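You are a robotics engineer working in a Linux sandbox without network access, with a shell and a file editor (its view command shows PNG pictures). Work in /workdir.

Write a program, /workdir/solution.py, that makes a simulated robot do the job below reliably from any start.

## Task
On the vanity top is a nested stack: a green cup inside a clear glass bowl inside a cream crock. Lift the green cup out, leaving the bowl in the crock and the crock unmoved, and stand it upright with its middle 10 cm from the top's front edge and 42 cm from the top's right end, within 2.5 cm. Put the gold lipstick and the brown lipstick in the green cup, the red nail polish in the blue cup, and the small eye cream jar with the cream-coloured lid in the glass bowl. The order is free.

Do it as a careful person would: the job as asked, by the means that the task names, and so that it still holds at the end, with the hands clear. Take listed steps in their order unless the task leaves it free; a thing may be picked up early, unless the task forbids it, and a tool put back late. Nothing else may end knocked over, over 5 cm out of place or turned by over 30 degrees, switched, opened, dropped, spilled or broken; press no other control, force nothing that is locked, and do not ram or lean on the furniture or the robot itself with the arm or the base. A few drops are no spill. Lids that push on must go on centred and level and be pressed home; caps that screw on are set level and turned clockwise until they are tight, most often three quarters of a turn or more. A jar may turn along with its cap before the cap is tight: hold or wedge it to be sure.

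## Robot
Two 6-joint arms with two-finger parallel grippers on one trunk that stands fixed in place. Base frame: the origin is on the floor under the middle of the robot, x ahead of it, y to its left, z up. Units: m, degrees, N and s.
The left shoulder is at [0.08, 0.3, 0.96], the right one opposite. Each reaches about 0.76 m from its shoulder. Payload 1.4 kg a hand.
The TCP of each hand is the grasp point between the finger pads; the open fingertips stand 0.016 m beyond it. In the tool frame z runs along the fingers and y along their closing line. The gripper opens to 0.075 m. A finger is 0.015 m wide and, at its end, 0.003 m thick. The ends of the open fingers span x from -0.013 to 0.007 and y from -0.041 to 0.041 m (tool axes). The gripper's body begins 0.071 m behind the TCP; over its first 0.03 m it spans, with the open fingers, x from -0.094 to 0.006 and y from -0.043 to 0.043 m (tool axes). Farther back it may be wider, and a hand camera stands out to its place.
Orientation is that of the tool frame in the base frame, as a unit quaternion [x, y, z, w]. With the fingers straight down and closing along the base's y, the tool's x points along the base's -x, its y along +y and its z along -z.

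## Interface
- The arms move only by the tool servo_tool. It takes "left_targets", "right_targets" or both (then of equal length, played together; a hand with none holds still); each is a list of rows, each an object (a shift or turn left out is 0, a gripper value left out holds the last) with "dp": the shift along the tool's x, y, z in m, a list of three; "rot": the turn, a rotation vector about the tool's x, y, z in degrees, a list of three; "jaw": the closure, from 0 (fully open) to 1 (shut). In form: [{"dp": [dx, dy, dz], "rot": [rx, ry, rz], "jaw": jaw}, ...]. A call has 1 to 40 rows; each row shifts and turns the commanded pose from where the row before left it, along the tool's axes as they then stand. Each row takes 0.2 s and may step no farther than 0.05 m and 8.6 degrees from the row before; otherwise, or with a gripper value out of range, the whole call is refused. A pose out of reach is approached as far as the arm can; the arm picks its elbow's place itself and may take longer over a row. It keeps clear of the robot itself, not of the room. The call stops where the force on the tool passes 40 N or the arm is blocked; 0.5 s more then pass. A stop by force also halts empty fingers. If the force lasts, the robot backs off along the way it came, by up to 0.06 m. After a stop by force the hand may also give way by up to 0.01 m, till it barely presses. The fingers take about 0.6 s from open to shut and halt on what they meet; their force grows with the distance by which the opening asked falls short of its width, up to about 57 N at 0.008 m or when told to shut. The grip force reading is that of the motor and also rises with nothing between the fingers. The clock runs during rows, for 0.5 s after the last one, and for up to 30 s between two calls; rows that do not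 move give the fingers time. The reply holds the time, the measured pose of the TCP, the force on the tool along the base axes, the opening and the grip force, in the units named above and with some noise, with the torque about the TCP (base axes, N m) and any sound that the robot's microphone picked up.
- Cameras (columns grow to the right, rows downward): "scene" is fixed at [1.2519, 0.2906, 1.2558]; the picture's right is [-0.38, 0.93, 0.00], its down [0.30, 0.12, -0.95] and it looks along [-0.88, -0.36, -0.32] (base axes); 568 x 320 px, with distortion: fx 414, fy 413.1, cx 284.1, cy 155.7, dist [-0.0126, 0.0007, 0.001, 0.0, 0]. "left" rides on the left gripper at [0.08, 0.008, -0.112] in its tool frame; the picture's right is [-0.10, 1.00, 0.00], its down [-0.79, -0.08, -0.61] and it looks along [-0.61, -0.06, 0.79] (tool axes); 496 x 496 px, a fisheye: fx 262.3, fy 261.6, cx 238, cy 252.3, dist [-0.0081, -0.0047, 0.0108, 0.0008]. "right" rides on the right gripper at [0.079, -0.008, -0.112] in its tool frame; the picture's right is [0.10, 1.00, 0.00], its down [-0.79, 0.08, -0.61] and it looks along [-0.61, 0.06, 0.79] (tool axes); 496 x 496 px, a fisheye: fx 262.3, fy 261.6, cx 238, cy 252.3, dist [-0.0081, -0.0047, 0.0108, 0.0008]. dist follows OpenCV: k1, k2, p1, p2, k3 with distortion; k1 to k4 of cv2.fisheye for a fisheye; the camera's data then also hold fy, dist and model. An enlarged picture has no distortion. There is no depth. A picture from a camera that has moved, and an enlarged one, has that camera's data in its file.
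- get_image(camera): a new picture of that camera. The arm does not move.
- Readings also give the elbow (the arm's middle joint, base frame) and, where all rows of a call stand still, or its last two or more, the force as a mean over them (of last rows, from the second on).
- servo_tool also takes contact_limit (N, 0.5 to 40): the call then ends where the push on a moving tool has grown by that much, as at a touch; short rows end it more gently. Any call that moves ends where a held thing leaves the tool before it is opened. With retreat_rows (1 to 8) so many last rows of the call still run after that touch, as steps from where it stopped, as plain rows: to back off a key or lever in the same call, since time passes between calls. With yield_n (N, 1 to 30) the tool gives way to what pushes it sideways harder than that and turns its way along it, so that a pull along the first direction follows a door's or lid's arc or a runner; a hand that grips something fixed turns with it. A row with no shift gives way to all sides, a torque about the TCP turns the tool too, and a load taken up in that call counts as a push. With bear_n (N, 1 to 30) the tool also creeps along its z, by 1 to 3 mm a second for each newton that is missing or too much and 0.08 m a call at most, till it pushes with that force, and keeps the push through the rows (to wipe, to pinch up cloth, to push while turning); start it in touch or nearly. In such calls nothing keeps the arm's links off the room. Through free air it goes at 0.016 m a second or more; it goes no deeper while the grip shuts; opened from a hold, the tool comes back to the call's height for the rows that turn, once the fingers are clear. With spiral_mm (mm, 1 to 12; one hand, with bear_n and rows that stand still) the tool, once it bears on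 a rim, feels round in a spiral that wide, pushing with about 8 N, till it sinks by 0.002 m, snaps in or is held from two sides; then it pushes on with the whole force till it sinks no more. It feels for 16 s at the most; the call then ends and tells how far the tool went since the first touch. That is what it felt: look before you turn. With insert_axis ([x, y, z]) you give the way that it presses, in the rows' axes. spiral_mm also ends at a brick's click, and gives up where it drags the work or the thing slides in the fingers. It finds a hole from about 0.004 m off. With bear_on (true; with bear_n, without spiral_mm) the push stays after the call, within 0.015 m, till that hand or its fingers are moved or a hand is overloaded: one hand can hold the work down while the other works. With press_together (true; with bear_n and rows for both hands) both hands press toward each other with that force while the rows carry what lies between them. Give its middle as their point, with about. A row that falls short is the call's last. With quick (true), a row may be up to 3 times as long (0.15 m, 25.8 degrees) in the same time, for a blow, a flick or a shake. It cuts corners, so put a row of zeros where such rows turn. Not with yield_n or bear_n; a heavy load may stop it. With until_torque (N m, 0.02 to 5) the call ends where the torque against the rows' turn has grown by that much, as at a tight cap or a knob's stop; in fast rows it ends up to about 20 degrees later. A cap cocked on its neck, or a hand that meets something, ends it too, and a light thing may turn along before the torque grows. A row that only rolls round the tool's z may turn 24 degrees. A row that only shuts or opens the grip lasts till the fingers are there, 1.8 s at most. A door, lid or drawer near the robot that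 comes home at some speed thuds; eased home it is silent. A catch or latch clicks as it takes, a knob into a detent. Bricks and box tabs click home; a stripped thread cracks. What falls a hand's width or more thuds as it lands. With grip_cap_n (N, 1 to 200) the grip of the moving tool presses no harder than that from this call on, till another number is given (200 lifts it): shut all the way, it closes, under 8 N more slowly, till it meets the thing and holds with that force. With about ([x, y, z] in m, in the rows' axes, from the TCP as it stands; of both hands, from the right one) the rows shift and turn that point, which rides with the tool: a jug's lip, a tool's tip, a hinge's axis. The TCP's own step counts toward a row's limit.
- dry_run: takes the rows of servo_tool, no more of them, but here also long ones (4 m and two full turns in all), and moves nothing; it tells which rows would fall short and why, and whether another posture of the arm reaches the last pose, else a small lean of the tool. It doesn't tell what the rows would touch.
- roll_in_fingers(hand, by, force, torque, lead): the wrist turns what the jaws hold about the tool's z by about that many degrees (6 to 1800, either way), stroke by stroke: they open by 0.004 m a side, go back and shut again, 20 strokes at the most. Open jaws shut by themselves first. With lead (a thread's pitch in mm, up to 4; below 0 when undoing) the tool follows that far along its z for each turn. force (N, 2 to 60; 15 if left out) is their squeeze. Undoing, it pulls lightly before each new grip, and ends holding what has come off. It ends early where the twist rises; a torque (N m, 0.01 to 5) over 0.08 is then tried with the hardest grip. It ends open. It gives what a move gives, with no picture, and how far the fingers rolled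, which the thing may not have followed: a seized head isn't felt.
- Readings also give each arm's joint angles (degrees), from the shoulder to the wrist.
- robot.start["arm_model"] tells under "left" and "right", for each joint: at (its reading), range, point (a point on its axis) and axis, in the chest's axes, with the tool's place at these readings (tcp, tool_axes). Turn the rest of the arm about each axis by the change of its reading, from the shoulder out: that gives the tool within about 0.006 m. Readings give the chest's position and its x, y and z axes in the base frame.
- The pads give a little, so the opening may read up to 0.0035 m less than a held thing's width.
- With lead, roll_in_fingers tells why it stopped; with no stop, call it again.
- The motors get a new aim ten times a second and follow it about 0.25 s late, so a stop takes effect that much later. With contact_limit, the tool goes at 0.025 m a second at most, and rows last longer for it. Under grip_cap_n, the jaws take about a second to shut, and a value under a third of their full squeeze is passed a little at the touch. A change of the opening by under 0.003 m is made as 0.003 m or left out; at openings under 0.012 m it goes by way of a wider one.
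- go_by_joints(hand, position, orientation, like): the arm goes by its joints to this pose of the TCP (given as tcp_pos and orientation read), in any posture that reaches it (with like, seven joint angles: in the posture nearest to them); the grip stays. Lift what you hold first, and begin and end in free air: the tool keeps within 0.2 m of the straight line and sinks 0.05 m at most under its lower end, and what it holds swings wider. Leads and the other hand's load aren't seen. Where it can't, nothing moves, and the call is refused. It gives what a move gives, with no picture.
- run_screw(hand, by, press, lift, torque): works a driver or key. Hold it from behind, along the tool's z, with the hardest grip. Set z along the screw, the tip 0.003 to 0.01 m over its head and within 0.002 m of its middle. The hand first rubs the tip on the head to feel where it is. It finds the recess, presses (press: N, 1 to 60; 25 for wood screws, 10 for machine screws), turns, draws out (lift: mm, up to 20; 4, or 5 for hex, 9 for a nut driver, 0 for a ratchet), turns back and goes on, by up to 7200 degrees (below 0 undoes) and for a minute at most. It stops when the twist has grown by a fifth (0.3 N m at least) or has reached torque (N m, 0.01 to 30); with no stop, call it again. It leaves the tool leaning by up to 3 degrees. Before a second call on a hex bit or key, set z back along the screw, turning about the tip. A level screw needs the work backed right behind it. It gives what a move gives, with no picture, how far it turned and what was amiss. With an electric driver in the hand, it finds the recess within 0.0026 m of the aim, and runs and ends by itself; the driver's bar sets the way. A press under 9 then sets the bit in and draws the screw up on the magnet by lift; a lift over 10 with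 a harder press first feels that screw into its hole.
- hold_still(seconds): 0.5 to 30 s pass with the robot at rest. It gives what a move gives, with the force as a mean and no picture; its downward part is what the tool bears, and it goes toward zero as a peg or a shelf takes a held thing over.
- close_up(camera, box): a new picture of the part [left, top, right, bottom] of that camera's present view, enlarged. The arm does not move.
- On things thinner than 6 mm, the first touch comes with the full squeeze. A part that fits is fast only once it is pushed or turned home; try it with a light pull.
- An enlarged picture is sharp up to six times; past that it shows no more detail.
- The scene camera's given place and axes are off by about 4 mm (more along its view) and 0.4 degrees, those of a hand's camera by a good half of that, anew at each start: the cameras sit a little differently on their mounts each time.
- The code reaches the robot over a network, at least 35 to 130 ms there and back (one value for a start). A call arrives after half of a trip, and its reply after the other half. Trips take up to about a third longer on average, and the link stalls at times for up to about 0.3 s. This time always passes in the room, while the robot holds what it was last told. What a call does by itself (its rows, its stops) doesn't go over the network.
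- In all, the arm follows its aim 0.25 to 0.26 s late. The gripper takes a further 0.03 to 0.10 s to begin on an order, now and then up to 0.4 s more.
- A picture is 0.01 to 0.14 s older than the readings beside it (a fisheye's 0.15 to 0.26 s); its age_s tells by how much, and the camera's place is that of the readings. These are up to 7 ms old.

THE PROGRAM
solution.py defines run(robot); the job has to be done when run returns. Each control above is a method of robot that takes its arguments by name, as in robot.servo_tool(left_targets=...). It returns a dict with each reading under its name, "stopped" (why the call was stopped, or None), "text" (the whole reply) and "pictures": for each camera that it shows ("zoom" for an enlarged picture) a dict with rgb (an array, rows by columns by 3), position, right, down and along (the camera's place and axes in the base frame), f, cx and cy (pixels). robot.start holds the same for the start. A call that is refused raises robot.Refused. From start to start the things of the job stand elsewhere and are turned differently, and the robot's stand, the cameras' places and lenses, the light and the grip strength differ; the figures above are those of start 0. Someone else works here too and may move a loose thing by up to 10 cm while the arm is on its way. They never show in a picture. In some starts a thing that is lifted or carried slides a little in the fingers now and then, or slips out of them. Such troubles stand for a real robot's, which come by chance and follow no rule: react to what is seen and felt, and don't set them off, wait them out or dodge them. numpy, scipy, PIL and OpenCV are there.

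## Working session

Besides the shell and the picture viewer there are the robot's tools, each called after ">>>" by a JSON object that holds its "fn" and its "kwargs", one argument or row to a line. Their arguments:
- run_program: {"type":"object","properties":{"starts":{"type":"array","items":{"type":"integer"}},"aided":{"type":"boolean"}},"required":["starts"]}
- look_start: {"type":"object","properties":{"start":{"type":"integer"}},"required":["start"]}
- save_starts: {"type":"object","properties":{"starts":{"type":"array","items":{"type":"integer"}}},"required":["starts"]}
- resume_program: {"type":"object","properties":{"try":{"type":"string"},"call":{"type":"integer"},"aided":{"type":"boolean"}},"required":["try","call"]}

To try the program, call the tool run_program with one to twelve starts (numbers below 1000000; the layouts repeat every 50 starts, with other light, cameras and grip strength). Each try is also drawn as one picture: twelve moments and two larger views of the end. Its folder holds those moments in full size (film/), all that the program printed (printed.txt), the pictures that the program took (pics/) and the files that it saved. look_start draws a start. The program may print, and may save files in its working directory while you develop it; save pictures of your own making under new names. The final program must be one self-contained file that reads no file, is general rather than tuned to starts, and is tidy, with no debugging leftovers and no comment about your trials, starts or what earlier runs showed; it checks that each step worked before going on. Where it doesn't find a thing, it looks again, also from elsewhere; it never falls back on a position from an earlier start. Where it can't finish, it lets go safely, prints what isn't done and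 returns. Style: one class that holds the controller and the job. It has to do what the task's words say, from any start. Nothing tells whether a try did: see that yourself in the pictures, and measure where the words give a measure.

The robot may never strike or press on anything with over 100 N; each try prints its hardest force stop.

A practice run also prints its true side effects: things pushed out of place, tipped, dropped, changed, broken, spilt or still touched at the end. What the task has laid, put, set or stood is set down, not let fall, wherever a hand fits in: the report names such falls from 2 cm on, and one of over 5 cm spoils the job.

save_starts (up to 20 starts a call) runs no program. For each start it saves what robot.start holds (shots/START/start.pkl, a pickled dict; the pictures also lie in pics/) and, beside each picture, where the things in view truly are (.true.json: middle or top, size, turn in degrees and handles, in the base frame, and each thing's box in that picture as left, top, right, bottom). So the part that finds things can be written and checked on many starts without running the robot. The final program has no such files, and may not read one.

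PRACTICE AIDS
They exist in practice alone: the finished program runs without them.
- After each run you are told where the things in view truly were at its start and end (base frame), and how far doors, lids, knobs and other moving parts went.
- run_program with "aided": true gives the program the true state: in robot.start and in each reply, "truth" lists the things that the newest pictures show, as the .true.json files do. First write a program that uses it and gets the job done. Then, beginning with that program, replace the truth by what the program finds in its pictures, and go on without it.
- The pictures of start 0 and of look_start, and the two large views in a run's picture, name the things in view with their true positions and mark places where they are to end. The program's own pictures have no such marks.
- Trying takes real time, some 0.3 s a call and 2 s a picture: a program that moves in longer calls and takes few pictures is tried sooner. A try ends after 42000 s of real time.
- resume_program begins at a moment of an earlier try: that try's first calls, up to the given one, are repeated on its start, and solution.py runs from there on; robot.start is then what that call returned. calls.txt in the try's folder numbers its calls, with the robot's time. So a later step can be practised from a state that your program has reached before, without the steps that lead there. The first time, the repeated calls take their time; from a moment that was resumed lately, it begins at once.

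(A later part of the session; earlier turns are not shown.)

>>> {"fn": "run_program", "kwargs": {
  "starts": [200,201,205,210,213,219,222,227,234,239,244,248]
}}

```text
start 200: the program ran to its end; ended at 338 s after 136 calls; force stops 0; side effects: none; picture: runs/031_start200/film.png
truly, at the start (base frame, m): tumbler middle [0.636, -0.099, 0.92], turned -135.0 degrees; right vanity top top [0.643, -0.064, 0.86], turned -135.0 degrees; eye cream jar middle [0.523, -0.014, 0.878], turned -135.0 degrees; glass blending bowl middle [0.636, -0.099, 0.892], turned -135.0 degrees; lipstick middle [0.566, 0.057, 0.893], turned -135.0 degrees; nail polish bottle middle [0.389, -0.12, 0.878], turned -135.0 degrees; rinse cup middle [0.512, -0.192, 0.908], turned 76.0 degrees; lipstick middle [0.445, -0.064, 0.893], turned -135.0 degrees; nail polish cap middle [0.389, -0.12, 0.913], turned -135.0 degrees; lipstick cap middle [0.445, -0.064, 0.91], turned -135.0 degrees; lipstick cap middle [0.566, 0.057, 0.91], turned -135.0 degrees; eye cream jar lid middle [0.523, -0.014, 0.893], turned -135.0 degrees; salt crock middle [0.636, -0.099, 0.898], turned -135.0 degrees; right vanity drawer middle [0.568, -0.105, 0.705], slid to 0.0 (shut 0.0, open 0.328); right tip-out tray middle [0.734, 0.277, 0.717], turned to -0.0 degrees (shut 0.0, open 40.0); room spray middle [0.783, -0.32, 0.981], turned -175.0 degrees
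truly, at the end (base frame, m): tumbler middle [0.665, 0.115, 0.908], turned -118.0 degrees; right vanity top top [0.643, -0.064, 0.86], turned -135.0 degrees; eye cream jar middle [0.635, -0.099, 0.9], turned -160.0 degrees; glass blending bowl middle [0.636, -0.099, 0.892], turned -135.0 degrees; lipstick middle [0.654, 0.107, 0.924], turned -121.0 degrees; rinse cup middle [0.512, -0.192, 0.908], turned 75.0 degrees; nail polish cap middle [0.509, -0.198, 0.917], turned -144.0 degrees; lipstick cap middle [0.66, 0.129, 0.938], turned -73.0 degrees; eye cream jar lid middle [0.636, -0.099, 0.915], turned -160.0 degrees; room spray button middle [0.783, -0.32, 1.114], slid to -0.0 (shut 0.0, open 0.003); salt crock middle [0.636, -0.099, 0.898], turned -135.0 degrees; lipstick cap middle [0.654, 0.101, 0.94], turned -121.0 degrees; room spray middle [0.783, -0.32, 0.981], turned -175.0 degrees
truly, parts that move: right vanity drawer slides from 0 (shut) to 328 (open) mm: 0 at the start, 0 to 0 on the way, 0 at the end; right tip-out tray turns from 0 (shut) to 40 (open) degrees: -0 at the start, -0 to -0 on the way, -0 at the end; room spray button slides from 0 (shut) to 3 (open) mm: -0 at the start, -0 to -0 on the way, -0 at the end; detangler spray button slides from 0 (shut) to 6 (open) mm: -0 at the start, -0 to -0 on the way, -0 at the end; curl mist spray button slides from 0 (shut) to 6 (open) mm: -0 at the start, -0 to -0 on the way, -0 at the end

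start 201: the program ran to its end; ended at 340 s after 139 calls; force stops 0; side effects: none; picture: runs/031_start201/film.png
truly, at the start (base frame, m): tumbler middle [0.672, -0.064, 0.92], turned -135.0 degrees; right vanity top top [0.679, -0.028, 0.86], turned -135.0 degrees; eye cream jar middle [0.559, 0.021, 0.878], turned -135.0 degrees; lipstick middle [0.601, 0.092, 0.893], turned -135.0 degrees; nail polish bottle middle [0.424, -0.085, 0.878], turned -135.0 degrees; rinse cup middle [0.523, -0.183, 0.908], turned 101.0 degrees; lipstick middle [0.481, -0.028, 0.893], turned -135.0 degrees; nail polish cap middle [0.424, -0.085, 0.913], turned -135.0 degrees; lipstick cap middle [0.481, -0.028, 0.91], turned -135.0 degrees; lipstick cap middle [0.601, 0.092, 0.91], turned -135.0 degrees; eye cream jar lid middle [0.559, 0.021, 0.893], turned -135.0 degrees; right vanity drawer middle [0.603, -0.069, 0.705], slid to 0.0 (shut 0.0, open 0.328); salt crock middle [0.672, -0.064, 0.898], turned -135.0 degrees; right tip-out tray middle [0.769, 0.313, 0.717], turned to -0.0 degrees (shut 0.0, open 40.0); room spray middle [0.819, -0.284, 0.981], turned -175.0 degrees
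truly, at the end (base frame, m): tumbler middle [0.703, 0.148, 0.908], turned -125.0 degrees; right vanity top top [0.679, -0.028, 0.86], turned -135.0 degrees; eye cream jar middle [0.671, -0.063, 0.9], turned -165.0 degrees; glass blending bowl middle [0.672, -0.064, 0.891], turned -135.0 degrees; rinse cup middle [0.523, -0.183, 0.908], turned 101.0 degrees; lipstick middle [0.72, 0.152, 0.926], turned -109.0 degrees; lipstick cap middle [0.694, 0.135, 0.939], turned -130.0 degrees
truly, parts that move: right vanity drawer slides from 0 (shut) to 328 (open) mm: 0 at the start, 0 to 0 on the way, 0 at the end; right tip-out tray turns from 0 (shut) to 40 (open) degrees: -0 at the start, -0 to -0 on the way, -0 at the end; room spray button slides from 0 (shut) to 3 (open) mm: -0 at the start, -0 to -0 on the way, -0 at the end; curl mist spray button slides from 0 (shut) to 6 (open) mm: -0 at the start, -0 to -0 on the way, -0 at the end; detangler spray button slides from 0 (shut) to 6 (open) mm: -0 at the start, -0 to -0 on the way, -0 at the end

start 205: the program ran to its end; ended at 357 s after 139 calls; force stops 0; side effects: none; picture: runs/031_start205/film.png
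truly, at the start (base frame, m): tumbler middle [0.601, -0.134, 0.92], turned -135.0 degrees; right vanity top top [0.608, -0.099, 0.86], turned -135.0 degrees; eye cream jar middle [0.488, -0.049, 0.878], turned -135.0 degrees; glass blending bowl middle [0.601, -0.134, 0.892], turned -135.0 degrees; lipstick middle [0.53, 0.021, 0.893], turned -135.0 degrees; nail polish bottle middle [0.354, -0.156, 0.878], turned -135.0 degrees; rinse cup middle [0.446, -0.24, 0.908], turned -73.0 degrees; lipstick middle [0.41, -0.099, 0.893], turned -135.0 degrees; nail polish cap middle [0.354, -0.156, 0.913], turned -135.0 degrees; lipstick cap middle [0.41, -0.099, 0.91], turned -135.0 degrees; eye cream jar lid middle [0.488, -0.049, 0.893], turned -135.0 degrees; lipstick cap middle [0.53, 0.021, 0.91], turned -135.0 degrees; right vanity drawer middle [0.532, -0.14, 0.705], slid to 0.0 (shut 0.0, open 0.328); salt crock middle [0.601, -0.134, 0.898], turned -135.0 degrees; right tip-out tray middle [0.698, 0.242, 0.717], turned to -0.0 degrees (shut 0.0, open 40.0)
truly, at the end (base frame, m): tumbler middle [0.628, 0.079, 0.908], turned -96.0 degrees; right vanity top top [0.608, -0.099, 0.86], turned -135.0 degrees; eye cream jar middle [0.597, -0.135, 0.901], turned -161.0 degrees; glass blending bowl middle [0.601, -0.134, 0.891], turned -135.0 degrees; lipstick middle [0.62, 0.07, 0.922], turned -125.0 degrees; rinse cup middle [0.446, -0.24, 0.908], turned -73.0 degrees; lipstick middle [0.633, 0.088, 0.923], turned -106.0 degrees; nail polish cap middle [0.446, -0.234, 0.917], turned -150.0 degrees; eye cream jar lid middle [0.594, -0.135, 0.916], turned -161.0 degrees; room spray button middle [0.748, -0.355, 1.114], slid to -0.0 (shut 0.0, open 0.003); salt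 crock middle [0.601, -0.134, 0.898], turned -135.0 degrees; room spray middle [0.748, -0.355, 0.981], turned -175.0 degrees; lipstick cap middle [0.628, 0.093, 0.938], turned -106.0 degrees; lipstick cap middle [0.623, 0.065, 0.938], turned -125.0 degrees; detangler spray button middle [0.785, -0.293, 1.108], slid to -0.0 (shut 0.0, open 0.006)
truly, parts that move: right vanity drawer slides from 0 (shut) to 328 (open) mm: 0 at the start, 0 to 0 on the way, 0 at the end; right tip-out tray turns from 0 (shut) to 40 (open) degrees: -0 at the start, -0 to -0 on the way, -0 at the end; room spray button slides from 0 (shut) to 3 (open) mm: -0 at the start, -0 to -0 on the way, -0 at the end; detangler spray button slides from 0 (shut) to 6 (open) mm: -0 at the start, -0 to -0 on the way, -0 at the end; curl mist spray button slides from 0 (shut) to 6 (open) mm: -0 at the start, -0 to -0 on the way, -0 at the end

start 210: the program ran to its end; ended at 364 s after 151 calls; force stops 0; side effects: none; picture: runs/031_start210/film.png
truly, at the start (base frame, m): tumbler middle [0.707, -0.028, 0.92], turned -135.0 degrees; right vanity top top [0.714, 0.007, 0.86], turned -135.0 degrees; eye cream jar middle [0.594, 0.057, 0.878], turned -135.0 degrees; lipstick middle [0.636, 0.127, 0.893], turned -135.0 degrees; nail polish bottle middle [0.46, -0.049, 0.878], turned -135.0 degrees; rinse cup middle [0.571, -0.141, 0.908], turned -171.0 degrees; lipstick middle [0.516, 0.007, 0.893], turned -135.0 degrees; nail polish cap middle [0.46, -0.05, 0.913], turned -135.0 degrees; lipstick cap middle [0.636, 0.127, 0.91], turned -135.0 degrees; eye cream jar lid middle [0.594, 0.057, 0.893], turned -135.0 degrees; lipstick cap middle [0.516, 0.007, 0.91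], turned -135.0 degrees; right vanity drawer middle [0.638, -0.034, 0.705], slid to 0.0 (shut 0.0, open 0.328); salt crock middle [0.707, -0.028, 0.898], turned -135.0 degrees; right tip-out tray middle [0.805, 0.348, 0.717], turned to -0.0 degrees (shut 0.0, open 40.0)
truly, at the end (base frame, m): tumbler middle [0.734, 0.191, 0.908], turned -124.0 degrees; right vanity top top [0.714, 0.007, 0.86], turned -135.0 degrees; eye cream jar middle [0.707, -0.027, 0.896], turned -164.0 degrees; glass blending bowl middle [0.707, -0.028, 0.892], turned -135.0 degrees; rinse cup middle [0.569, -0.141, 0.908], turned -170.0 degrees; lipstick cap middle [0.713, 0.188, 0.95], turned -88.0 degrees; folded bath towel middle [0.461, -0.815, 1.064], turned -136.0 degrees; folded bath towel middle [0.457, -0.81, 1.161], turned -133.0 degrees
truly, parts that move: right vanity drawer slides from 0 (shut) to 328 (open) mm: 0 at the start, 0 to 0 on the way, 0 at the end; right tip-out tray turns from 0 (shut) to 40 (open) degrees: -0 at the start, -0 to -0 on the way, -0 at the end; room spray button slides from 0 (shut) to 3 (open) mm: -0 at the start, -0 to -0 on the way, -0 at the end; detangler spray button slides from 0 (shut) to 6 (open) mm: -0 at the start, -0 to -0 on the way, -0 at the end; curl mist spray button slides from 0 (shut) to 6 (open) mm: -0 at the start, -0 to -0 on the way, -0 at the end

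start 213: the program ran to its end; ended at 343 s after 136 calls; force stops 0; side effects: none; picture: runs/031_start213/film.png
truly, at the start (base frame, m): tumbler middle [0.672, -0.064, 0.92], turned -135.0 degrees; right vanity top top [0.679, -0.028, 0.86], turned -135.0 degrees; eye cream jar middle [0.559, 0.021, 0.878], turned -135.0 degrees; glass blending bowl middle [0.672, -0.064, 0.892], turned -135.0 degrees; lipstick middle [0.601, 0.092, 0.893], turned -135.0 degrees; nail polish bottle middle [0.424, -0.085, 0.878], turned -135.0 degrees; rinse cup middle [0.523, -0.175, 0.908], turned -92.0 degrees; lipstick middle [0.481, -0.028, 0.893], turned -135.0 degrees; nail polish cap middle [0.424, -0.085, 0.913], turned -135.0 degrees; lipstick cap middle [0.481, -0.028, 0.91], turned -135.0 degrees; lipstick cap middle [0.601, 0.092, 0.91], turned -135.0 degrees; eye cream jar lid middle [0.559, 0.021, 0.893], turned -135.0 degrees; right vanity drawer middle [0.603, -0.069, 0.705], slid to 0.0 (shut 0.0, open 0.328); salt crock middle [0.672, -0.064, 0.898], turned -135.0 degrees; right tip-out tray middle [0.769, 0.313, 0.717], turned to -0.0 degrees (shut 0.0, open 40.0); room spray middle [0.819, -0.284, 0.981], turned -175.0 degrees
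truly, at the end (base frame, m): tumbler middle [0.699, 0.152, 0.908], turned -128.0 degrees; right vanity top top [0.679, -0.028, 0.86], turned -135.0 degrees; eye cream jar middle [0.671, -0.064, 0.896], turned -159.0 degrees; glass blending bowl middle [0.671, -0.064, 0.891], turned -135.0 degrees; rinse cup middle [0.523, -0.175, 0.908], turned -92.0 degrees; lipstick middle [0.706, 0.153, 0.926], turned -93.0 degrees; nail polish cap middle [0.522, -0.177, 0.917], turned -151.0 degrees; lipstick cap middle [0.681, 0.148, 0.942], turned -126.0 degrees; lipstick cap middle [0.702, 0.153, 0.943], turned -93.0 degrees
truly, parts that move: right vanity drawer slides from 0 (shut) to 328 (open) mm: 0 at the start, 0 to 0 on the way, 0 at the end; right tip-out tray turns from 0 (shut) to 40 (open) degrees: -0 at the start, -0 to -0 on the way, -0 at the end; room spray button slides from 0 (shut) to 3 (open) mm: -0 at the start, -0 to -0 on the way, -0 at the end; curl mist spray button slides from 0 (shut) to 6 (open) mm: -0 at the start, -0 to -0 on the way, -0 at the end; detangler spray button slides from 0 (shut) to 6 (open) mm: -0 at the start, -0 to -0 on the way, -0 at the end

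start 219: the program ran to its end; ended at 349 s after 135 calls; force stops 0; side effects: none; picture: runs/031_start219/film.png
truly, at the start (base frame, m): tumbler middle [0.601, -0.134, 0.92], turned -135.0 degrees; right vanity top top [0.608, -0.099, 0.86], turned -135.0 degrees; eye cream jar middle [0.488, -0.049, 0.878], turned -135.0 degrees; glass blending bowl middle [0.601, -0.134, 0.892], turned -135.0 degrees; lipstick middle [0.53, 0.021, 0.893], turned -135.0 degrees; nail polish bottle middle [0.354, -0.156, 0.878], turned -135.0 degrees; rinse cup middle [0.453, -0.199, 0.908], turned 173.0 degrees; lipstick middle [0.41, -0.099, 0.893], turned -135.0 degrees; nail polish cap middle [0.354, -0.156, 0.913], turned -135.0 degrees; lipstick cap middle [0.41, -0.099, 0.91], turned -135.0 degrees; salt crock middle [0.601, -0.134, 0.898], turned -135.0 degrees; eye cream jar lid middle [0.488, -0.049, 0.893], turned -135.0 degrees; right vanity drawer middle [0.532, -0.14, 0.705], slid to 0.0 (shut 0.0, open 0.328); lipstick cap middle [0.53, 0.021, 0.91], turned -135.0 degrees; right tip-out tray middle [0.698, 0.242, 0.717], turned to -0.0 degrees (shut 0.0, open 40.0); room spray middle [0.748, -0.355, 0.981], turned -175.0 degrees
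truly, at the end (base frame, m): tumbler middle [0.629, 0.079, 0.908], turned -166.0 degrees; right vanity top top [0.608, -0.099, 0.86], turned -135.0 degrees; eye cream jar middle [0.598, -0.136, 0.899], turned -119.0 degrees; glass blending bowl middle [0.601, -0.134, 0.891], turned -135.0 degrees; rinse cup middle [0.453, -0.199, 0.908], turned 173.0 degrees; eye cream jar lid middle [0.598, -0.135, 0.914], turned -119.0 degrees; salt crock middle [0.601, -0.134, 0.898], turned -135.0 degrees; room spray button middle [0.748, -0.355, 1.114], slid to -0.0 (shut 0.0, open 0.003); room spray middle [0.748, -0.355, 0.981], turned -175.0 degrees; lipstick cap middle [0.615, 0.094, 0.945], turned -122.0 degrees
truly, parts that move: right vanity drawer slides from 0 (shut) to 328 (open) mm: 0 at the start, 0 to 0 on the way, 0 at the end; right tip-out tray turns from 0 (shut) to 40 (open) degrees: -0 at the start, -0 to -0 on the way, -0 at the end; room spray button slides from 0 (shut) to 3 (open) mm: -0 at the start, -0 to -0 on the way, -0 at the end; detangler spray button slides from 0 (shut) to 6 (open) mm: -0 at the start, -0 to -0 on the way, -0 at the end; curl mist spray button slides from 0 (shut) to 6 (open) mm: -0 at the start, -0 to -0 on the way, -0 at the end

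start 222: the program ran to its end; ended at 358 s after 138 calls; force stops 0; side effects: none; picture: runs/031_start222/film.png
truly, at the start (base frame, m): tumbler middle [0.636, -0.099, 0.92], turned -135.0 degrees; right vanity top top [0.643, -0.064, 0.86], turned -135.0 degrees; eye cream jar middle [0.523, -0.014, 0.878], turned -135.0 degrees; lipstick middle [0.566, 0.057, 0.893], turned -135.0 degrees; nail polish bottle middle [0.389, -0.12, 0.878], turned -135.0 degrees; rinse cup middle [0.501, -0.194, 0.908], turned -164.0 degrees; lipstick middle [0.445, -0.064, 0.893], turned -135.0 degrees; nail polish cap middle [0.389, -0.12, 0.913], turned -135.0 degrees; lipstick cap middle [0.445, -0.064, 0.91], turned -135.0 degrees; lipstick cap middle [0.566, 0.057, 0.91], turned -135.0 degrees; salt crock middle [0.636, -0.099, 0.898], turned -135.0 degrees; eye cream jar lid middle [0.523, -0.014, 0.893], turned -135.0 degrees; right vanity drawer middle [0.568, -0.105, 0.705], slid to 0.0 (shut 0.0, open 0.328); right tip-out tray middle [0.734, 0.277, 0.717], turned to -0.0 degrees (shut 0.0, open 40.0); room spray middle [0.783, -0.32, 0.981], turned -175.0 degrees; detangler spray middle [0.82, -0.257, 0.974], turned -110.0 degrees
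truly, at the end (base frame, m): tumbler middle [0.665, 0.117, 0.908], turned -99.0 degrees; right vanity top top [0.643, -0.064, 0.86], turned -135.0 degrees; eye cream jar middle [0.634, -0.1, 0.899], turned -158.0 degrees; glass blending bowl middle [0.636, -0.099, 0.891], turned -135.0 degrees; lipstick middle [0.665, 0.108, 0.922], turned -127.0 degrees; rinse cup middle [0.501, -0.194, 0.908], turned -164.0 degrees; lipstick cap middle [0.654, 0.132, 0.942], turned -105.0 degrees; eye cream jar lid middle [0.631, -0.1, 0.913], turned -158.0 degrees; room spray button middle [0.783, -0.32, 1.114], slid to -0.0 (shut 0.0, open 0.003); salt crock middle [0.636, -0.099, 0.898], turned -135.0 degrees; room spray middle [0.783, -0.32, 0.981], turned -175.0 degrees
truly, parts that move: right vanity drawer slides from 0 (shut) to 328 (open) mm: 0 at the start, 0 to 0 on the way, 0 at the end; right tip-out tray turns from 0 (shut) to 40 (open) degrees: -0 at the start, -0 to -0 on the way, -0 at the end; room spray button slides from 0 (shut) to 3 (open) mm: -0 at the start, -0 to -0 on the way, -0 at the end; detangler spray button slides from 0 (shut) to 6 (open) mm: -0 at the start, -0 to -0 on the way, -0 at the end; curl mist spray button slides from 0 (shut) to 6 (open) mm: -0 at the start, -0 to -0 on the way, -0 at the end

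start 227: the program ran to its end; ended at 337 s after 129 calls; force stops 0; side effects: none; picture: runs/031_start227/film.png
truly, at the start (base frame, m): tumbler middle [0.601, -0.064, 0.92], turned -135.0 degrees; right vanity top top [0.608, -0.028, 0.86], turned -135.0 degrees; eye cream jar middle [0.488, 0.021, 0.878], turned -135.0 degrees; glass blending bowl middle [0.601, -0.064, 0.892], turned -135.0 degrees; lipstick middle [0.53, 0.092, 0.893], turned -135.0 degrees; nail polish bottle middle [0.354, -0.085, 0.878], turned -135.0 degrees; rinse cup middle [0.439, -0.176, 0.908], turned 141.0 degrees; lipstick middle [0.41, -0.028, 0.893], turned -135.0 degrees; nail polish cap middle [0.354, -0.085, 0.913], turned -135.0 degrees; lipstick cap middle [0.53, 0.092, 0.91], turned -135.0 degrees; lipstick cap middle [0.41, -0.028, 0.91], turned -135.0 degrees; eye cream jar lid middle [0.488, 0.021, 0.893], turned -135.0 degrees; salt crock middle [0.601, -0.064, 0.898], turned -135.0 degrees; right vanity drawer middle [0.532, -0.069, 0.705], slid to 0.0 (shut 0.0, open 0.328); right tip-out tray middle [0.698, 0.313, 0.717], turned to -0.0 degrees (shut 0.0, open 40.0); room spray middle [0.748, -0.284, 0.981], turned -175.0 degrees
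truly, at the end (base frame, m): tumbler middle [0.629, 0.151, 0.908], turned -100.0 degrees; right vanity top top [0.608, -0.028, 0.86], turned -135.0 degrees; eye cream jar middle [0.599, -0.062, 0.899], turned -162.0 degrees; glass blending bowl middle [0.601, -0.064, 0.891], turned -135.0 degrees; lipstick middle [0.637, 0.154, 0.918], turned -124.0 degrees; rinse cup middle [0.44, -0.176, 0.908], turned 140.0 degrees; lipstick middle [0.609, 0.148, 0.935], turned -89.0 degrees; nail polish cap middle [0.447, -0.173, 0.917], turned -149.0 degrees; lipstick cap middle [0.608, 0.148, 0.952], turned -89.0 degrees; lipstick cap middle [0.643, 0.154, 0.933], turned -124.0 degrees; room spray button middle [0.748, -0.284, 1.114], slid to -0.0 (shut 0.0, open 0.003); room spray middle [0.748, -0.284, 0.981], turned -175.0 degrees; eye cream jar lid middle [0.6, -0.061, 0.914], turned -162.0 degrees
truly, parts that move: right vanity drawer slides from 0 (shut) to 328 (open) mm: 0 at the start, 0 to 0 on the way, 0 at the end; right tip-out tray turns from 0 (shut) to 40 (open) degrees: -0 at the start, -0 to -0 on the way, -0 at the end; room spray button slides from 0 (shut) to 3 (open) mm: -0 at the start, -0 to -0 on the way, -0 at the end; detangler spray button slides from 0 (shut) to 6 (open) mm: -0 at the start, -0 to -0 on the way, -0 at the end; curl mist spray button slides from 0 (shut) to 6 (open) mm: -0 at the start, -0 to -0 on the way, -0 at the end

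start 234: the program ran to its end; ended at 325 s after 138 calls; force stops 0; side effects: none; picture: runs/031_start234/film.png
truly, at the start (base frame, m): tumbler middle [0.672, -0.064, 0.92], turned -135.0 degrees; right vanity top top [0.679, -0.028, 0.86], turned -135.0 degrees; eye cream jar middle [0.559, 0.021, 0.878], turned -135.0 degrees; glass blending bowl middle [0.672, -0.064, 0.892], turned -135.0 degrees; lipstick middle [0.601, 0.092, 0.893], turned -135.0 degrees; nail polish bottle middle [0.424, -0.085, 0.878], turned -135.0 degrees; rinse cup middle [0.518, -0.177, 0.908], turned -172.0 degrees; lipstick middle [0.481, -0.028, 0.893], turned -135.0 degrees; nail polish cap middle [0.424, -0.085, 0.913], turned -135.0 degrees; lipstick cap middle [0.481, -0.028, 0.91], turned -135.0 degrees; lipstick cap middle [0.601, 0.092, 0.91], turned -135.0 degrees; eye cream jar lid middle [0.559, 0.021, 0.893], turned -135.0 degrees; right vanity drawer middle [0.603, -0.069, 0.705], slid to 0.0 (shut 0.0, open 0.328); salt crock middle [0.672, -0.064, 0.898], turned -135.0 degrees; right tip-out tray middle [0.769, 0.313, 0.717], turned to -0.0 degrees (shut 0.0, open 40.0); room spray middle [0.819, -0.284, 0.981], turned -175.0 degrees
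truly, at the end (base frame, m): tumbler middle [0.701, 0.148, 0.908], turned -123.0 degrees; right vanity top top [0.679, -0.028, 0.86], turned -135.0 degrees; eye cream jar middle [0.67, -0.061, 0.897], turned -166.0 degrees; glass blending bowl middle [0.672, -0.064, 0.891], turned -135.0 degrees; rinse cup middle [0.518, -0.177, 0.908], turned -172.0 degrees; nail polish cap middle [0.518, -0.184, 0.917], turned -152.0 degrees; lipstick cap middle [0.687, 0.138, 0.942], turned -125.0 degrees; lipstick cap middle [0.708, 0.161, 0.938], turned -125.0 degrees
truly, parts that move: right vanity drawer slides from 0 (shut) to 328 (open) mm: 0 at the start, 0 to 0 on the way, 0 at the end; right tip-out tray turns from 0 (shut) to 40 (open) degrees: -0 at the start, -0 to -0 on the way, -0 at the end; room spray button slides from 0 (shut) to 3 (open) mm: -0 at the start, -0 to -0 on the way, -0 at the end; curl mist spray button slides from 0 (shut) to 6 (open) mm: -0 at the start, -0 to -0 on the way, -0 at the end; detangler spray button slides from 0 (shut) to 6 (open) mm: -0 at the start, -0 to -0 on the way, -0 at the end

start 239: the program ran to its end; ended at 349 s after 148 calls; force stops 0; side effects: none; picture: runs/031_start239/film.png
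truly, at the start (base frame, m): tumbler middle [0.636, -0.099, 0.92], turned -135.0 degrees; right vanity top top [0.643, -0.064, 0.86], turned -135.0 degrees; eye cream jar middle [0.523, -0.014, 0.878], turned -135.0 degrees; glass blending bowl middle [0.636, -0.099, 0.892], turned -135.0 degrees; lipstick middle [0.566, 0.057, 0.893], turned -135.0 degrees; nail polish bottle middle [0.389, -0.12, 0.878], turned -135.0 degrees; rinse cup middle [0.483, -0.217, 0.908], turned 114.0 degrees; lipstick middle [0.445, -0.064, 0.893], turned -135.0 degrees; nail polish cap middle [0.389, -0.12, 0.913], turned -135.0 degrees; lipstick cap middle [0.445, -0.064, 0.91], turned -135.0 degrees; lipstick cap middle [0.566, 0.057, 0.91], turned -135.0 degrees; eye cream jar lid middle [0.523, -0.014, 0.893], turned -135.0 degrees; right vanity drawer middle [0.568, -0.105, 0.705], slid to 0.0 (shut 0.0, open 0.328); right tip-out tray middle [0.734, 0.277, 0.717], turned to -0.0 degrees (shut 0.0, open 40.0); salt crock middle [0.636, -0.099, 0.898], turned -135.0 degrees
truly, at the end (base frame, m): tumbler middle [0.664, 0.112, 0.908], turned -102.0 degrees; right vanity top top [0.643, -0.064, 0.86], turned -135.0 degrees; eye cream jar middle [0.63, -0.101, 0.896], turned -147.0 degrees; glass blending bowl middle [0.636, -0.099, 0.891], turned -135.0 degrees; rinse cup middle [0.483, -0.217, 0.908], turned 114.0 degrees; lipstick cap middle [0.648, 0.122, 0.942], turned -123.0 degrees; eye cream jar lid middle [0.627, -0.101, 0.91], turned -147.0 degrees; lipstick cap middle [0.666, 0.111, 0.942], turned -126.0 degrees; room spray button middle [0.783, -0.32, 1.114], slid to -0.0 (shut 0.0, open 0.003); salt crock middle [0.636, -0.099, 0.898], turned -135.0 degrees
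truly, parts that move: right vanity drawer slides from 0 (shut) to 328 (open) mm: 0 at the start, 0 to 0 on the way, 0 at the end; right tip-out tray turns from 0 (shut) to 40 (open) degrees: -0 at the start, -0 to -0 on the way, -0 at the end; detangler spray button slides from 0 (shut) to 6 (open) mm: -0 at the start, -0 to -0 on the way, -0 at the end; room spray button slides from 0 (shut) to 3 (open) mm: -0 at the start, -0 to -0 on the way, -0 at the end; curl mist spray button slides from 0 (shut) to 6 (open) mm: -0 at the start, -0 to -0 on the way, -0 at the end

start 244: the program ran to its end; ended at 389 s after 162 calls; force stops 0; side effects: none; picture: runs/031_start244/film.png
truly, at the start (base frame, m): tumbler middle [0.636, -0.099, 0.92], turned -135.0 degrees; right vanity top top [0.643, -0.064, 0.86], turned -135.0 degrees; eye cream jar middle [0.523, -0.014, 0.878], turned -135.0 degrees; glass blending bowl middle [0.636, -0.099, 0.892], turned -135.0 degrees; lipstick middle [0.566, 0.057, 0.893], turned -135.0 degrees; nail polish bottle middle [0.389, -0.12, 0.878], turned -135.0 degrees; rinse cup middle [0.487, -0.209, 0.908], turned -70.0 degrees; lipstick middle [0.445, -0.064, 0.893], turned -135.0 degrees; nail polish cap middle [0.389, -0.12, 0.913], turned -135.0 degrees; lipstick cap middle [0.445, -0.064, 0.91], turned -135.0 degrees; lipstick cap middle [0.566, 0.057, 0.91], turned -135.0 degrees; eye cream jar lid middle [0.523, -0.014, 0.893], turned -135.0 degrees; right vanity drawer middle [0.568, -0.105, 0.705], slid to 0.0 (shut 0.0, open 0.328); right tip-out tray middle [0.734, 0.277, 0.717], turned to -0.0 degrees (shut 0.0, open 40.0); salt crock middle [0.636, -0.099, 0.898], turned -135.0 degrees
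truly, at the end (base frame, m): tumbler middle [0.656, 0.118, 0.908], turned -95.0 degrees; right vanity top top [0.643, -0.064, 0.86], turned -135.0 degrees; eye cream jar middle [0.646, -0.1, 0.898], turned -152.0 degrees; glass blending bowl middle [0.636, -0.099, 0.891], turned -135.0 degrees; lipstick middle [0.64, 0.116, 0.923], turned -135.0 degrees; rinse cup middle [0.487, -0.209, 0.908], turned -70.0 degrees; lipstick middle [0.66, 0.119, 0.928], turned -88.0 degrees; lipstick cap middle [0.637, 0.114, 0.939], turned -135.0 degrees; lipstick cap middle [0.657, 0.12, 0.945], turned -88.0 degrees; room spray button middle [0.783, -0.32, 1.114], slid to -0.0 (shut 0.0, open 0.003); salt crock middle [0.636, -0.099, 0.898], turned -135.0 degrees; eye cream jar lid middle [0.655, -0.102, 0.91], turned -152.0 degrees; room spray middle [0.783, -0.32, 0.981], turned -175.0 degrees
truly, parts that move: right vanity drawer slides from 0 (shut) to 328 (open) mm: 0 at the start, 0 to 0 on the way, 0 at the end; right tip-out tray turns from 0 (shut) to 40 (open) degrees: -0 at the start, -0 to -0 on the way, -0 at the end; detangler spray button slides from 0 (shut) to 6 (open) mm: -0 at the start, -0 to -0 on the way, -0 at the end; room spray button slides from 0 (shut) to 3 (open) mm: -0 at the start, -0 to -0 on the way, -0 at the end; curl mist spray button slides from 0 (shut) to 6 (open) mm: -0 at the start, -0 to -0 on the way, -0 at the end
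Mishap: the left arm stopped: stopped in row 11 (left hand): the held thing left the tool; the commanded pose is now the measured one.

start 248: the program ran to its end; ended at 336 s after 135 calls; force stops 0; side effects: none; picture: runs/031_start248/film.png
truly, at the start (base frame, m): tumbler middle [0.601, -0.064, 0.92], turned -135.0 degrees; right vanity top top [0.608, -0.028, 0.86], turned -135.0 degrees; eye cream jar middle [0.488, 0.021, 0.878], turned -135.0 degrees; glass blending bowl middle [0.601, -0.064, 0.892], turned -135.0 degrees; lipstick middle [0.53, 0.092, 0.893], turned -135.0 degrees; nail polish bottle middle [0.354, -0.085, 0.878], turned -135.0 degrees; rinse cup middle [0.454, -0.171, 0.908], turned -133.0 degrees; lipstick middle [0.41, -0.028, 0.893], turned -135.0 degrees; nail polish cap middle [0.354, -0.085, 0.913], turned -135.0 degrees; lipstick cap middle [0.53, 0.092, 0.91], turned -135.0 degrees; lipstick cap middle [0.41, -0.028, 0.91], turned -135.0 degrees; eye cream jar lid middle [0.488, 0.021, 0.893], turned -135.0 degrees; salt crock middle [0.601, -0.064, 0.898], turned -135.0 degrees; right vanity drawer middle [0.532, -0.069, 0.705], slid to 0.0 (shut 0.0, open 0.328); right tip-out tray middle [0.698, 0.313, 0.717], turned to -0.0 degrees (shut 0.0, open 40.0); room spray middle [0.748, -0.284, 0.981], turned -175.0 degrees
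truly, at the end (base frame, m): tumbler middle [0.631, 0.152, 0.908], turned -119.0 degrees; right vanity top top [0.608, -0.028, 0.86], turned -135.0 degrees; eye cream jar middle [0.603, -0.063, 0.897], turned -161.0 degrees; glass blending bowl middle [0.601, -0.064, 0.892], turned -135.0 degrees; lipstick middle [0.632, 0.145, 0.92], turned -127.0 degrees; rinse cup middle [0.454, -0.171, 0.908], turned -133.0 degrees; lipstick cap middle [0.617, 0.166, 0.943], turned -150.0 degrees; lipstick cap middle [0.638, 0.141, 0.935], turned -127.0 degrees; room spray button middle [0.748, -0.284, 1.114], slid to -0.0 (shut 0.0, open 0.003); room spray middle [0.748, -0.284, 0.981], turned -175.0 degrees; eye cream jar lid middle [0.606, -0.061, 0.911], turned -161.0 degrees; salt crock middle [0.601, -0.064, 0.898], turned -135.0 degrees
truly, parts that move: right vanity drawer slides from 0 (shut) to 328 (open) mm: 0 at the start, 0 to 0 on the way, 0 at the end; right tip-out tray turns from 0 (shut) to 40 (open) degrees: -0 at the start, -0 to -0 on the way, -0 at the end; room spray button slides from 0 (shut) to 3 (open) mm: -0 at the start, -0 to -0 on the way, -0 at the end; detangler spray button slides from 0 (shut) to 6 (open) mm: -0 at the start, -0 to -0 on the way, -0 at the end; curl mist spray button slides from 0 (shut) to 6 (open) mm: -0 at the start, -0 to -0 on the way, -0 at the end
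```

```bash
cd /workdir; diff solution.py runs/031_start200/solution.py && echo "solution unchanged"; cat runs/031_*/printed.txt; cat > dev/n2.py <<'E'
import glob,cv2,numpy as np,os
ends={200:((.643,-.064),(.665,.115)),201:((.679,-.028),(.703,.148)),205:((.608,-.099),(.628,.079)),210:((.714,.007),(.734,.191)),213:((.679,-.028),(.699,.152)),219:((.608,-.099),(.629,.079)),222:((.643,-.064),(.665,.117)),227:((.608,-.028),(.629,.151)),234:((.679,-.028),(.701,.148)),239:((.643,-.064),(.664,.112)),244:((.643,-.064),(.656,.118)),248:((.608,-.028),(.631,.152))}
print({s:round(1000*float(np.linalg.norm(np.array(c)-t-np.array([.0212,.1768])))) for s,(t,c) in ends.items()})
ims=[]
for s in ends:
    f=sorted(glob.glob(f'/workdir/runs/031_start{s}/pics/*_left.png')+glob.glob(f'/workdir/runs/031_start{s}/pics/*_right.png'))[-1]
    im=(255*(cv2.imread(f)/255.)**0.6).astype(np.uint8)[:330]
    cv2.putText(im,f'{s} '+os.path.basename(f),(5,15),0,0.55,(0,255,255),1); ims.append(im)
cv2.imwrite('/workdir/view/a.png',np.vstack([np.hstack(ims[i:i+3]) for i in range(0,12,3)]))
E
python dev/n2.py
```

```text
solution unchanged
Mishap: the left arm stopped: stopped in row 11 (left hand): the held thing left the tool; the commanded pose is now the measured one.
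{200: 2, 201: 3, 205: 2, 210: 7, 213: 3, 219: 1, 222: 4, 227: 2, 234: 1, 239: 1, 244: 10, 248: 4}
```

View /workdir/view/a.png

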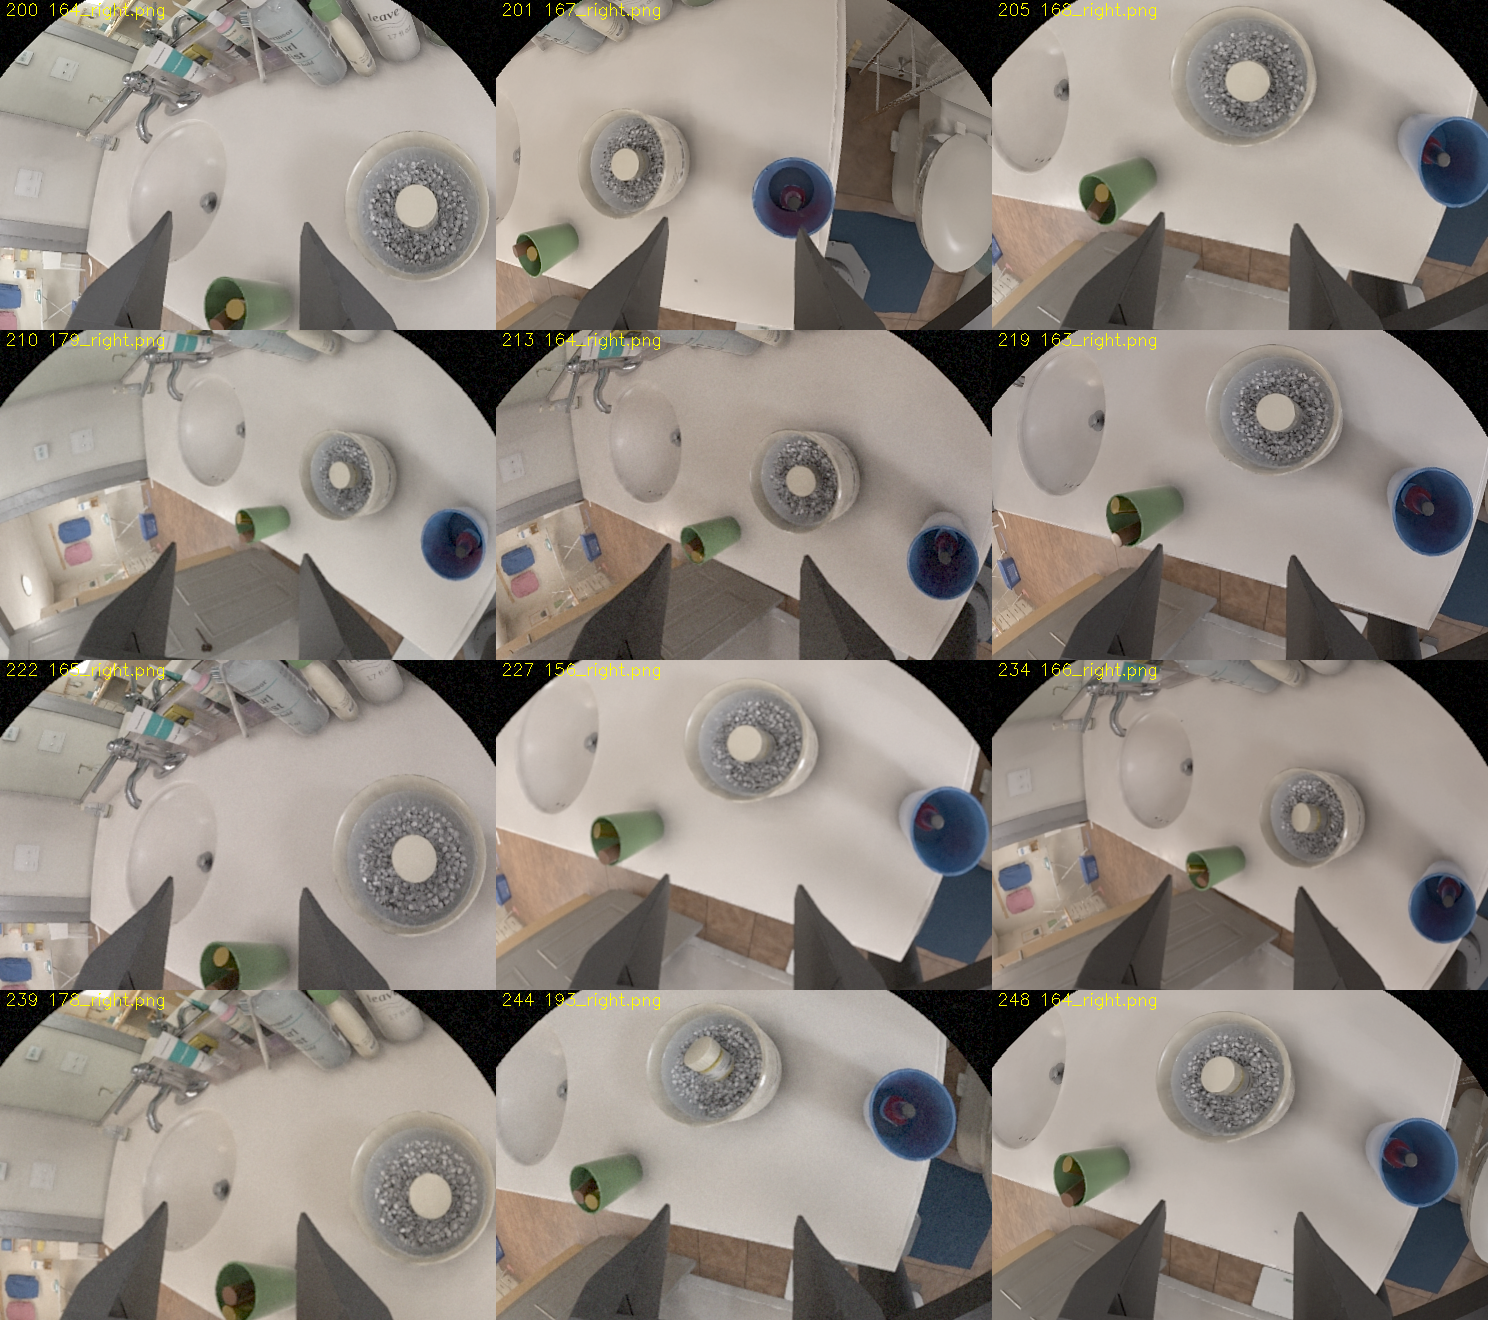

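View /workdir/runs/031_start244/film.png

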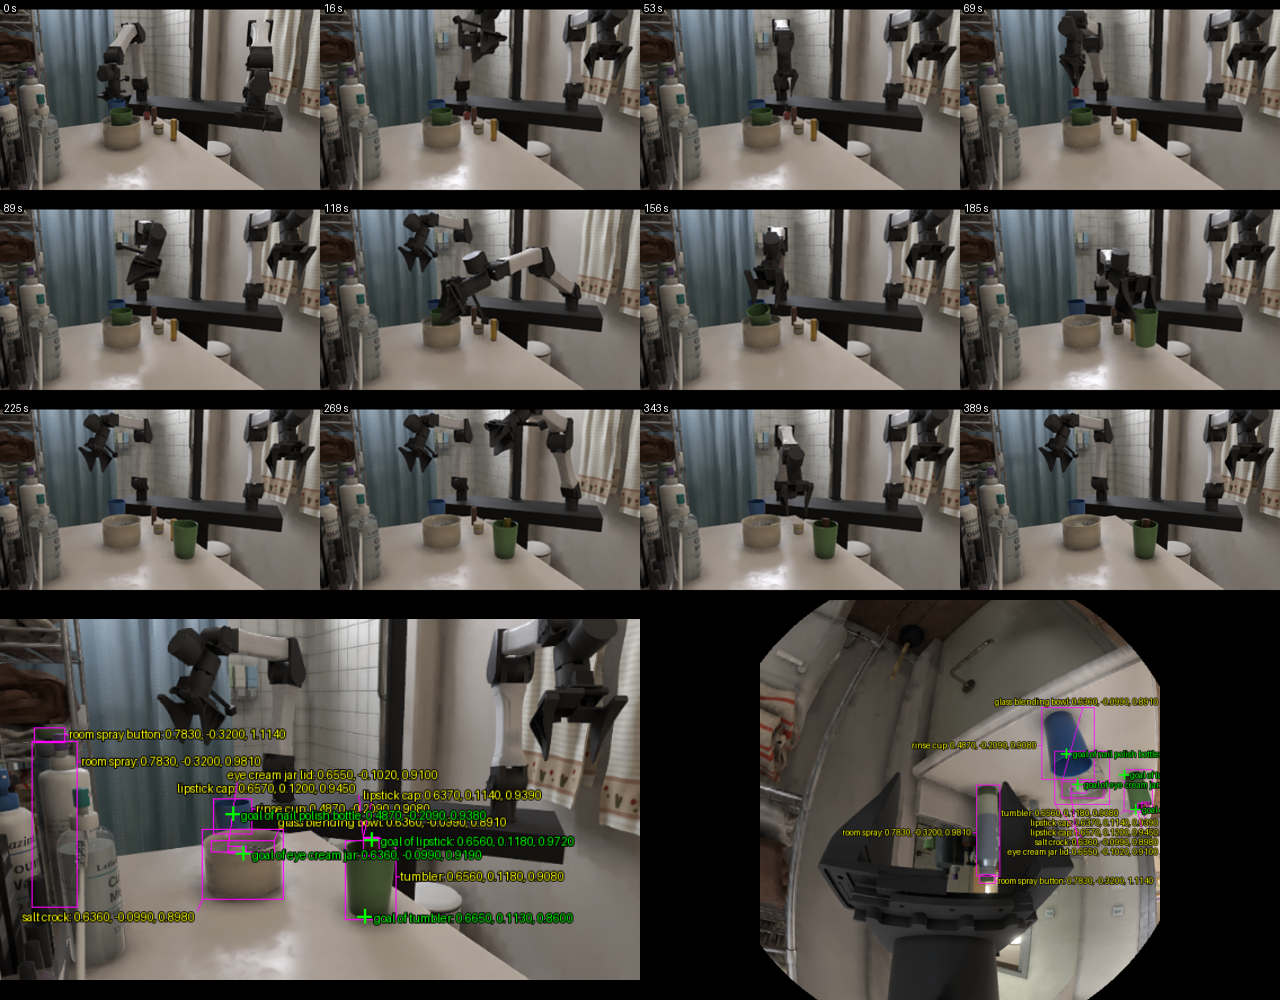

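```bash
cd /workdir; cat > dev/n3.py <<'E'
import glob,cv2,numpy as np,os
ims=[]
def add(f):
    im=(255*(cv2.imread(f)/255.)**0.6).astype(np.uint8)[:360]
    cv2.putText(im,f.split('start')[1].replace('/pics',''),(5,15),0,0.55,(0,255,255),1); ims.append(im)
R=lambda s:sorted(glob.glob(f'/workdir/runs/031_start{s}/pics/*_right.png'))
for s in (222,239): add(R(s)[7])
add(R(222)[-2])
for s in (201,248):
    for k in (1,7,-1): add(R(s)[k])
cv2.imwrite('/workdir/view/a.png',np.vstack([np.hstack(ims[i:i+3]) for i in range(0,9,3)]))
E
python dev/n3.py
```

```text
(no output)
```

View /workdir/view/a.png

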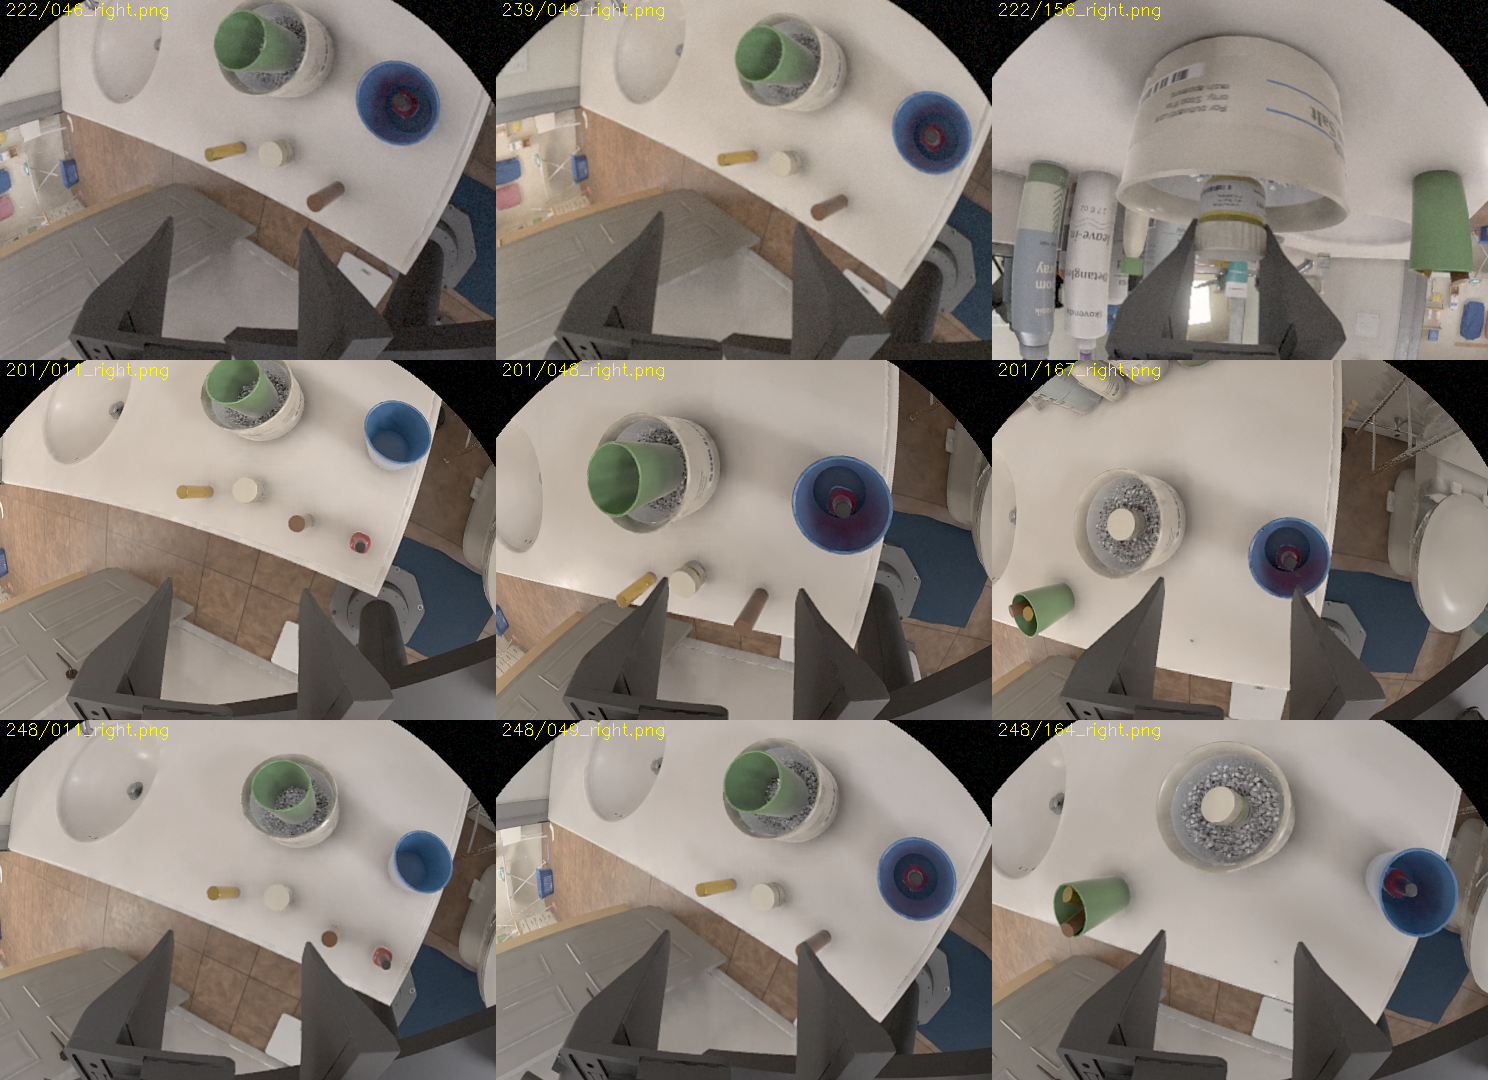

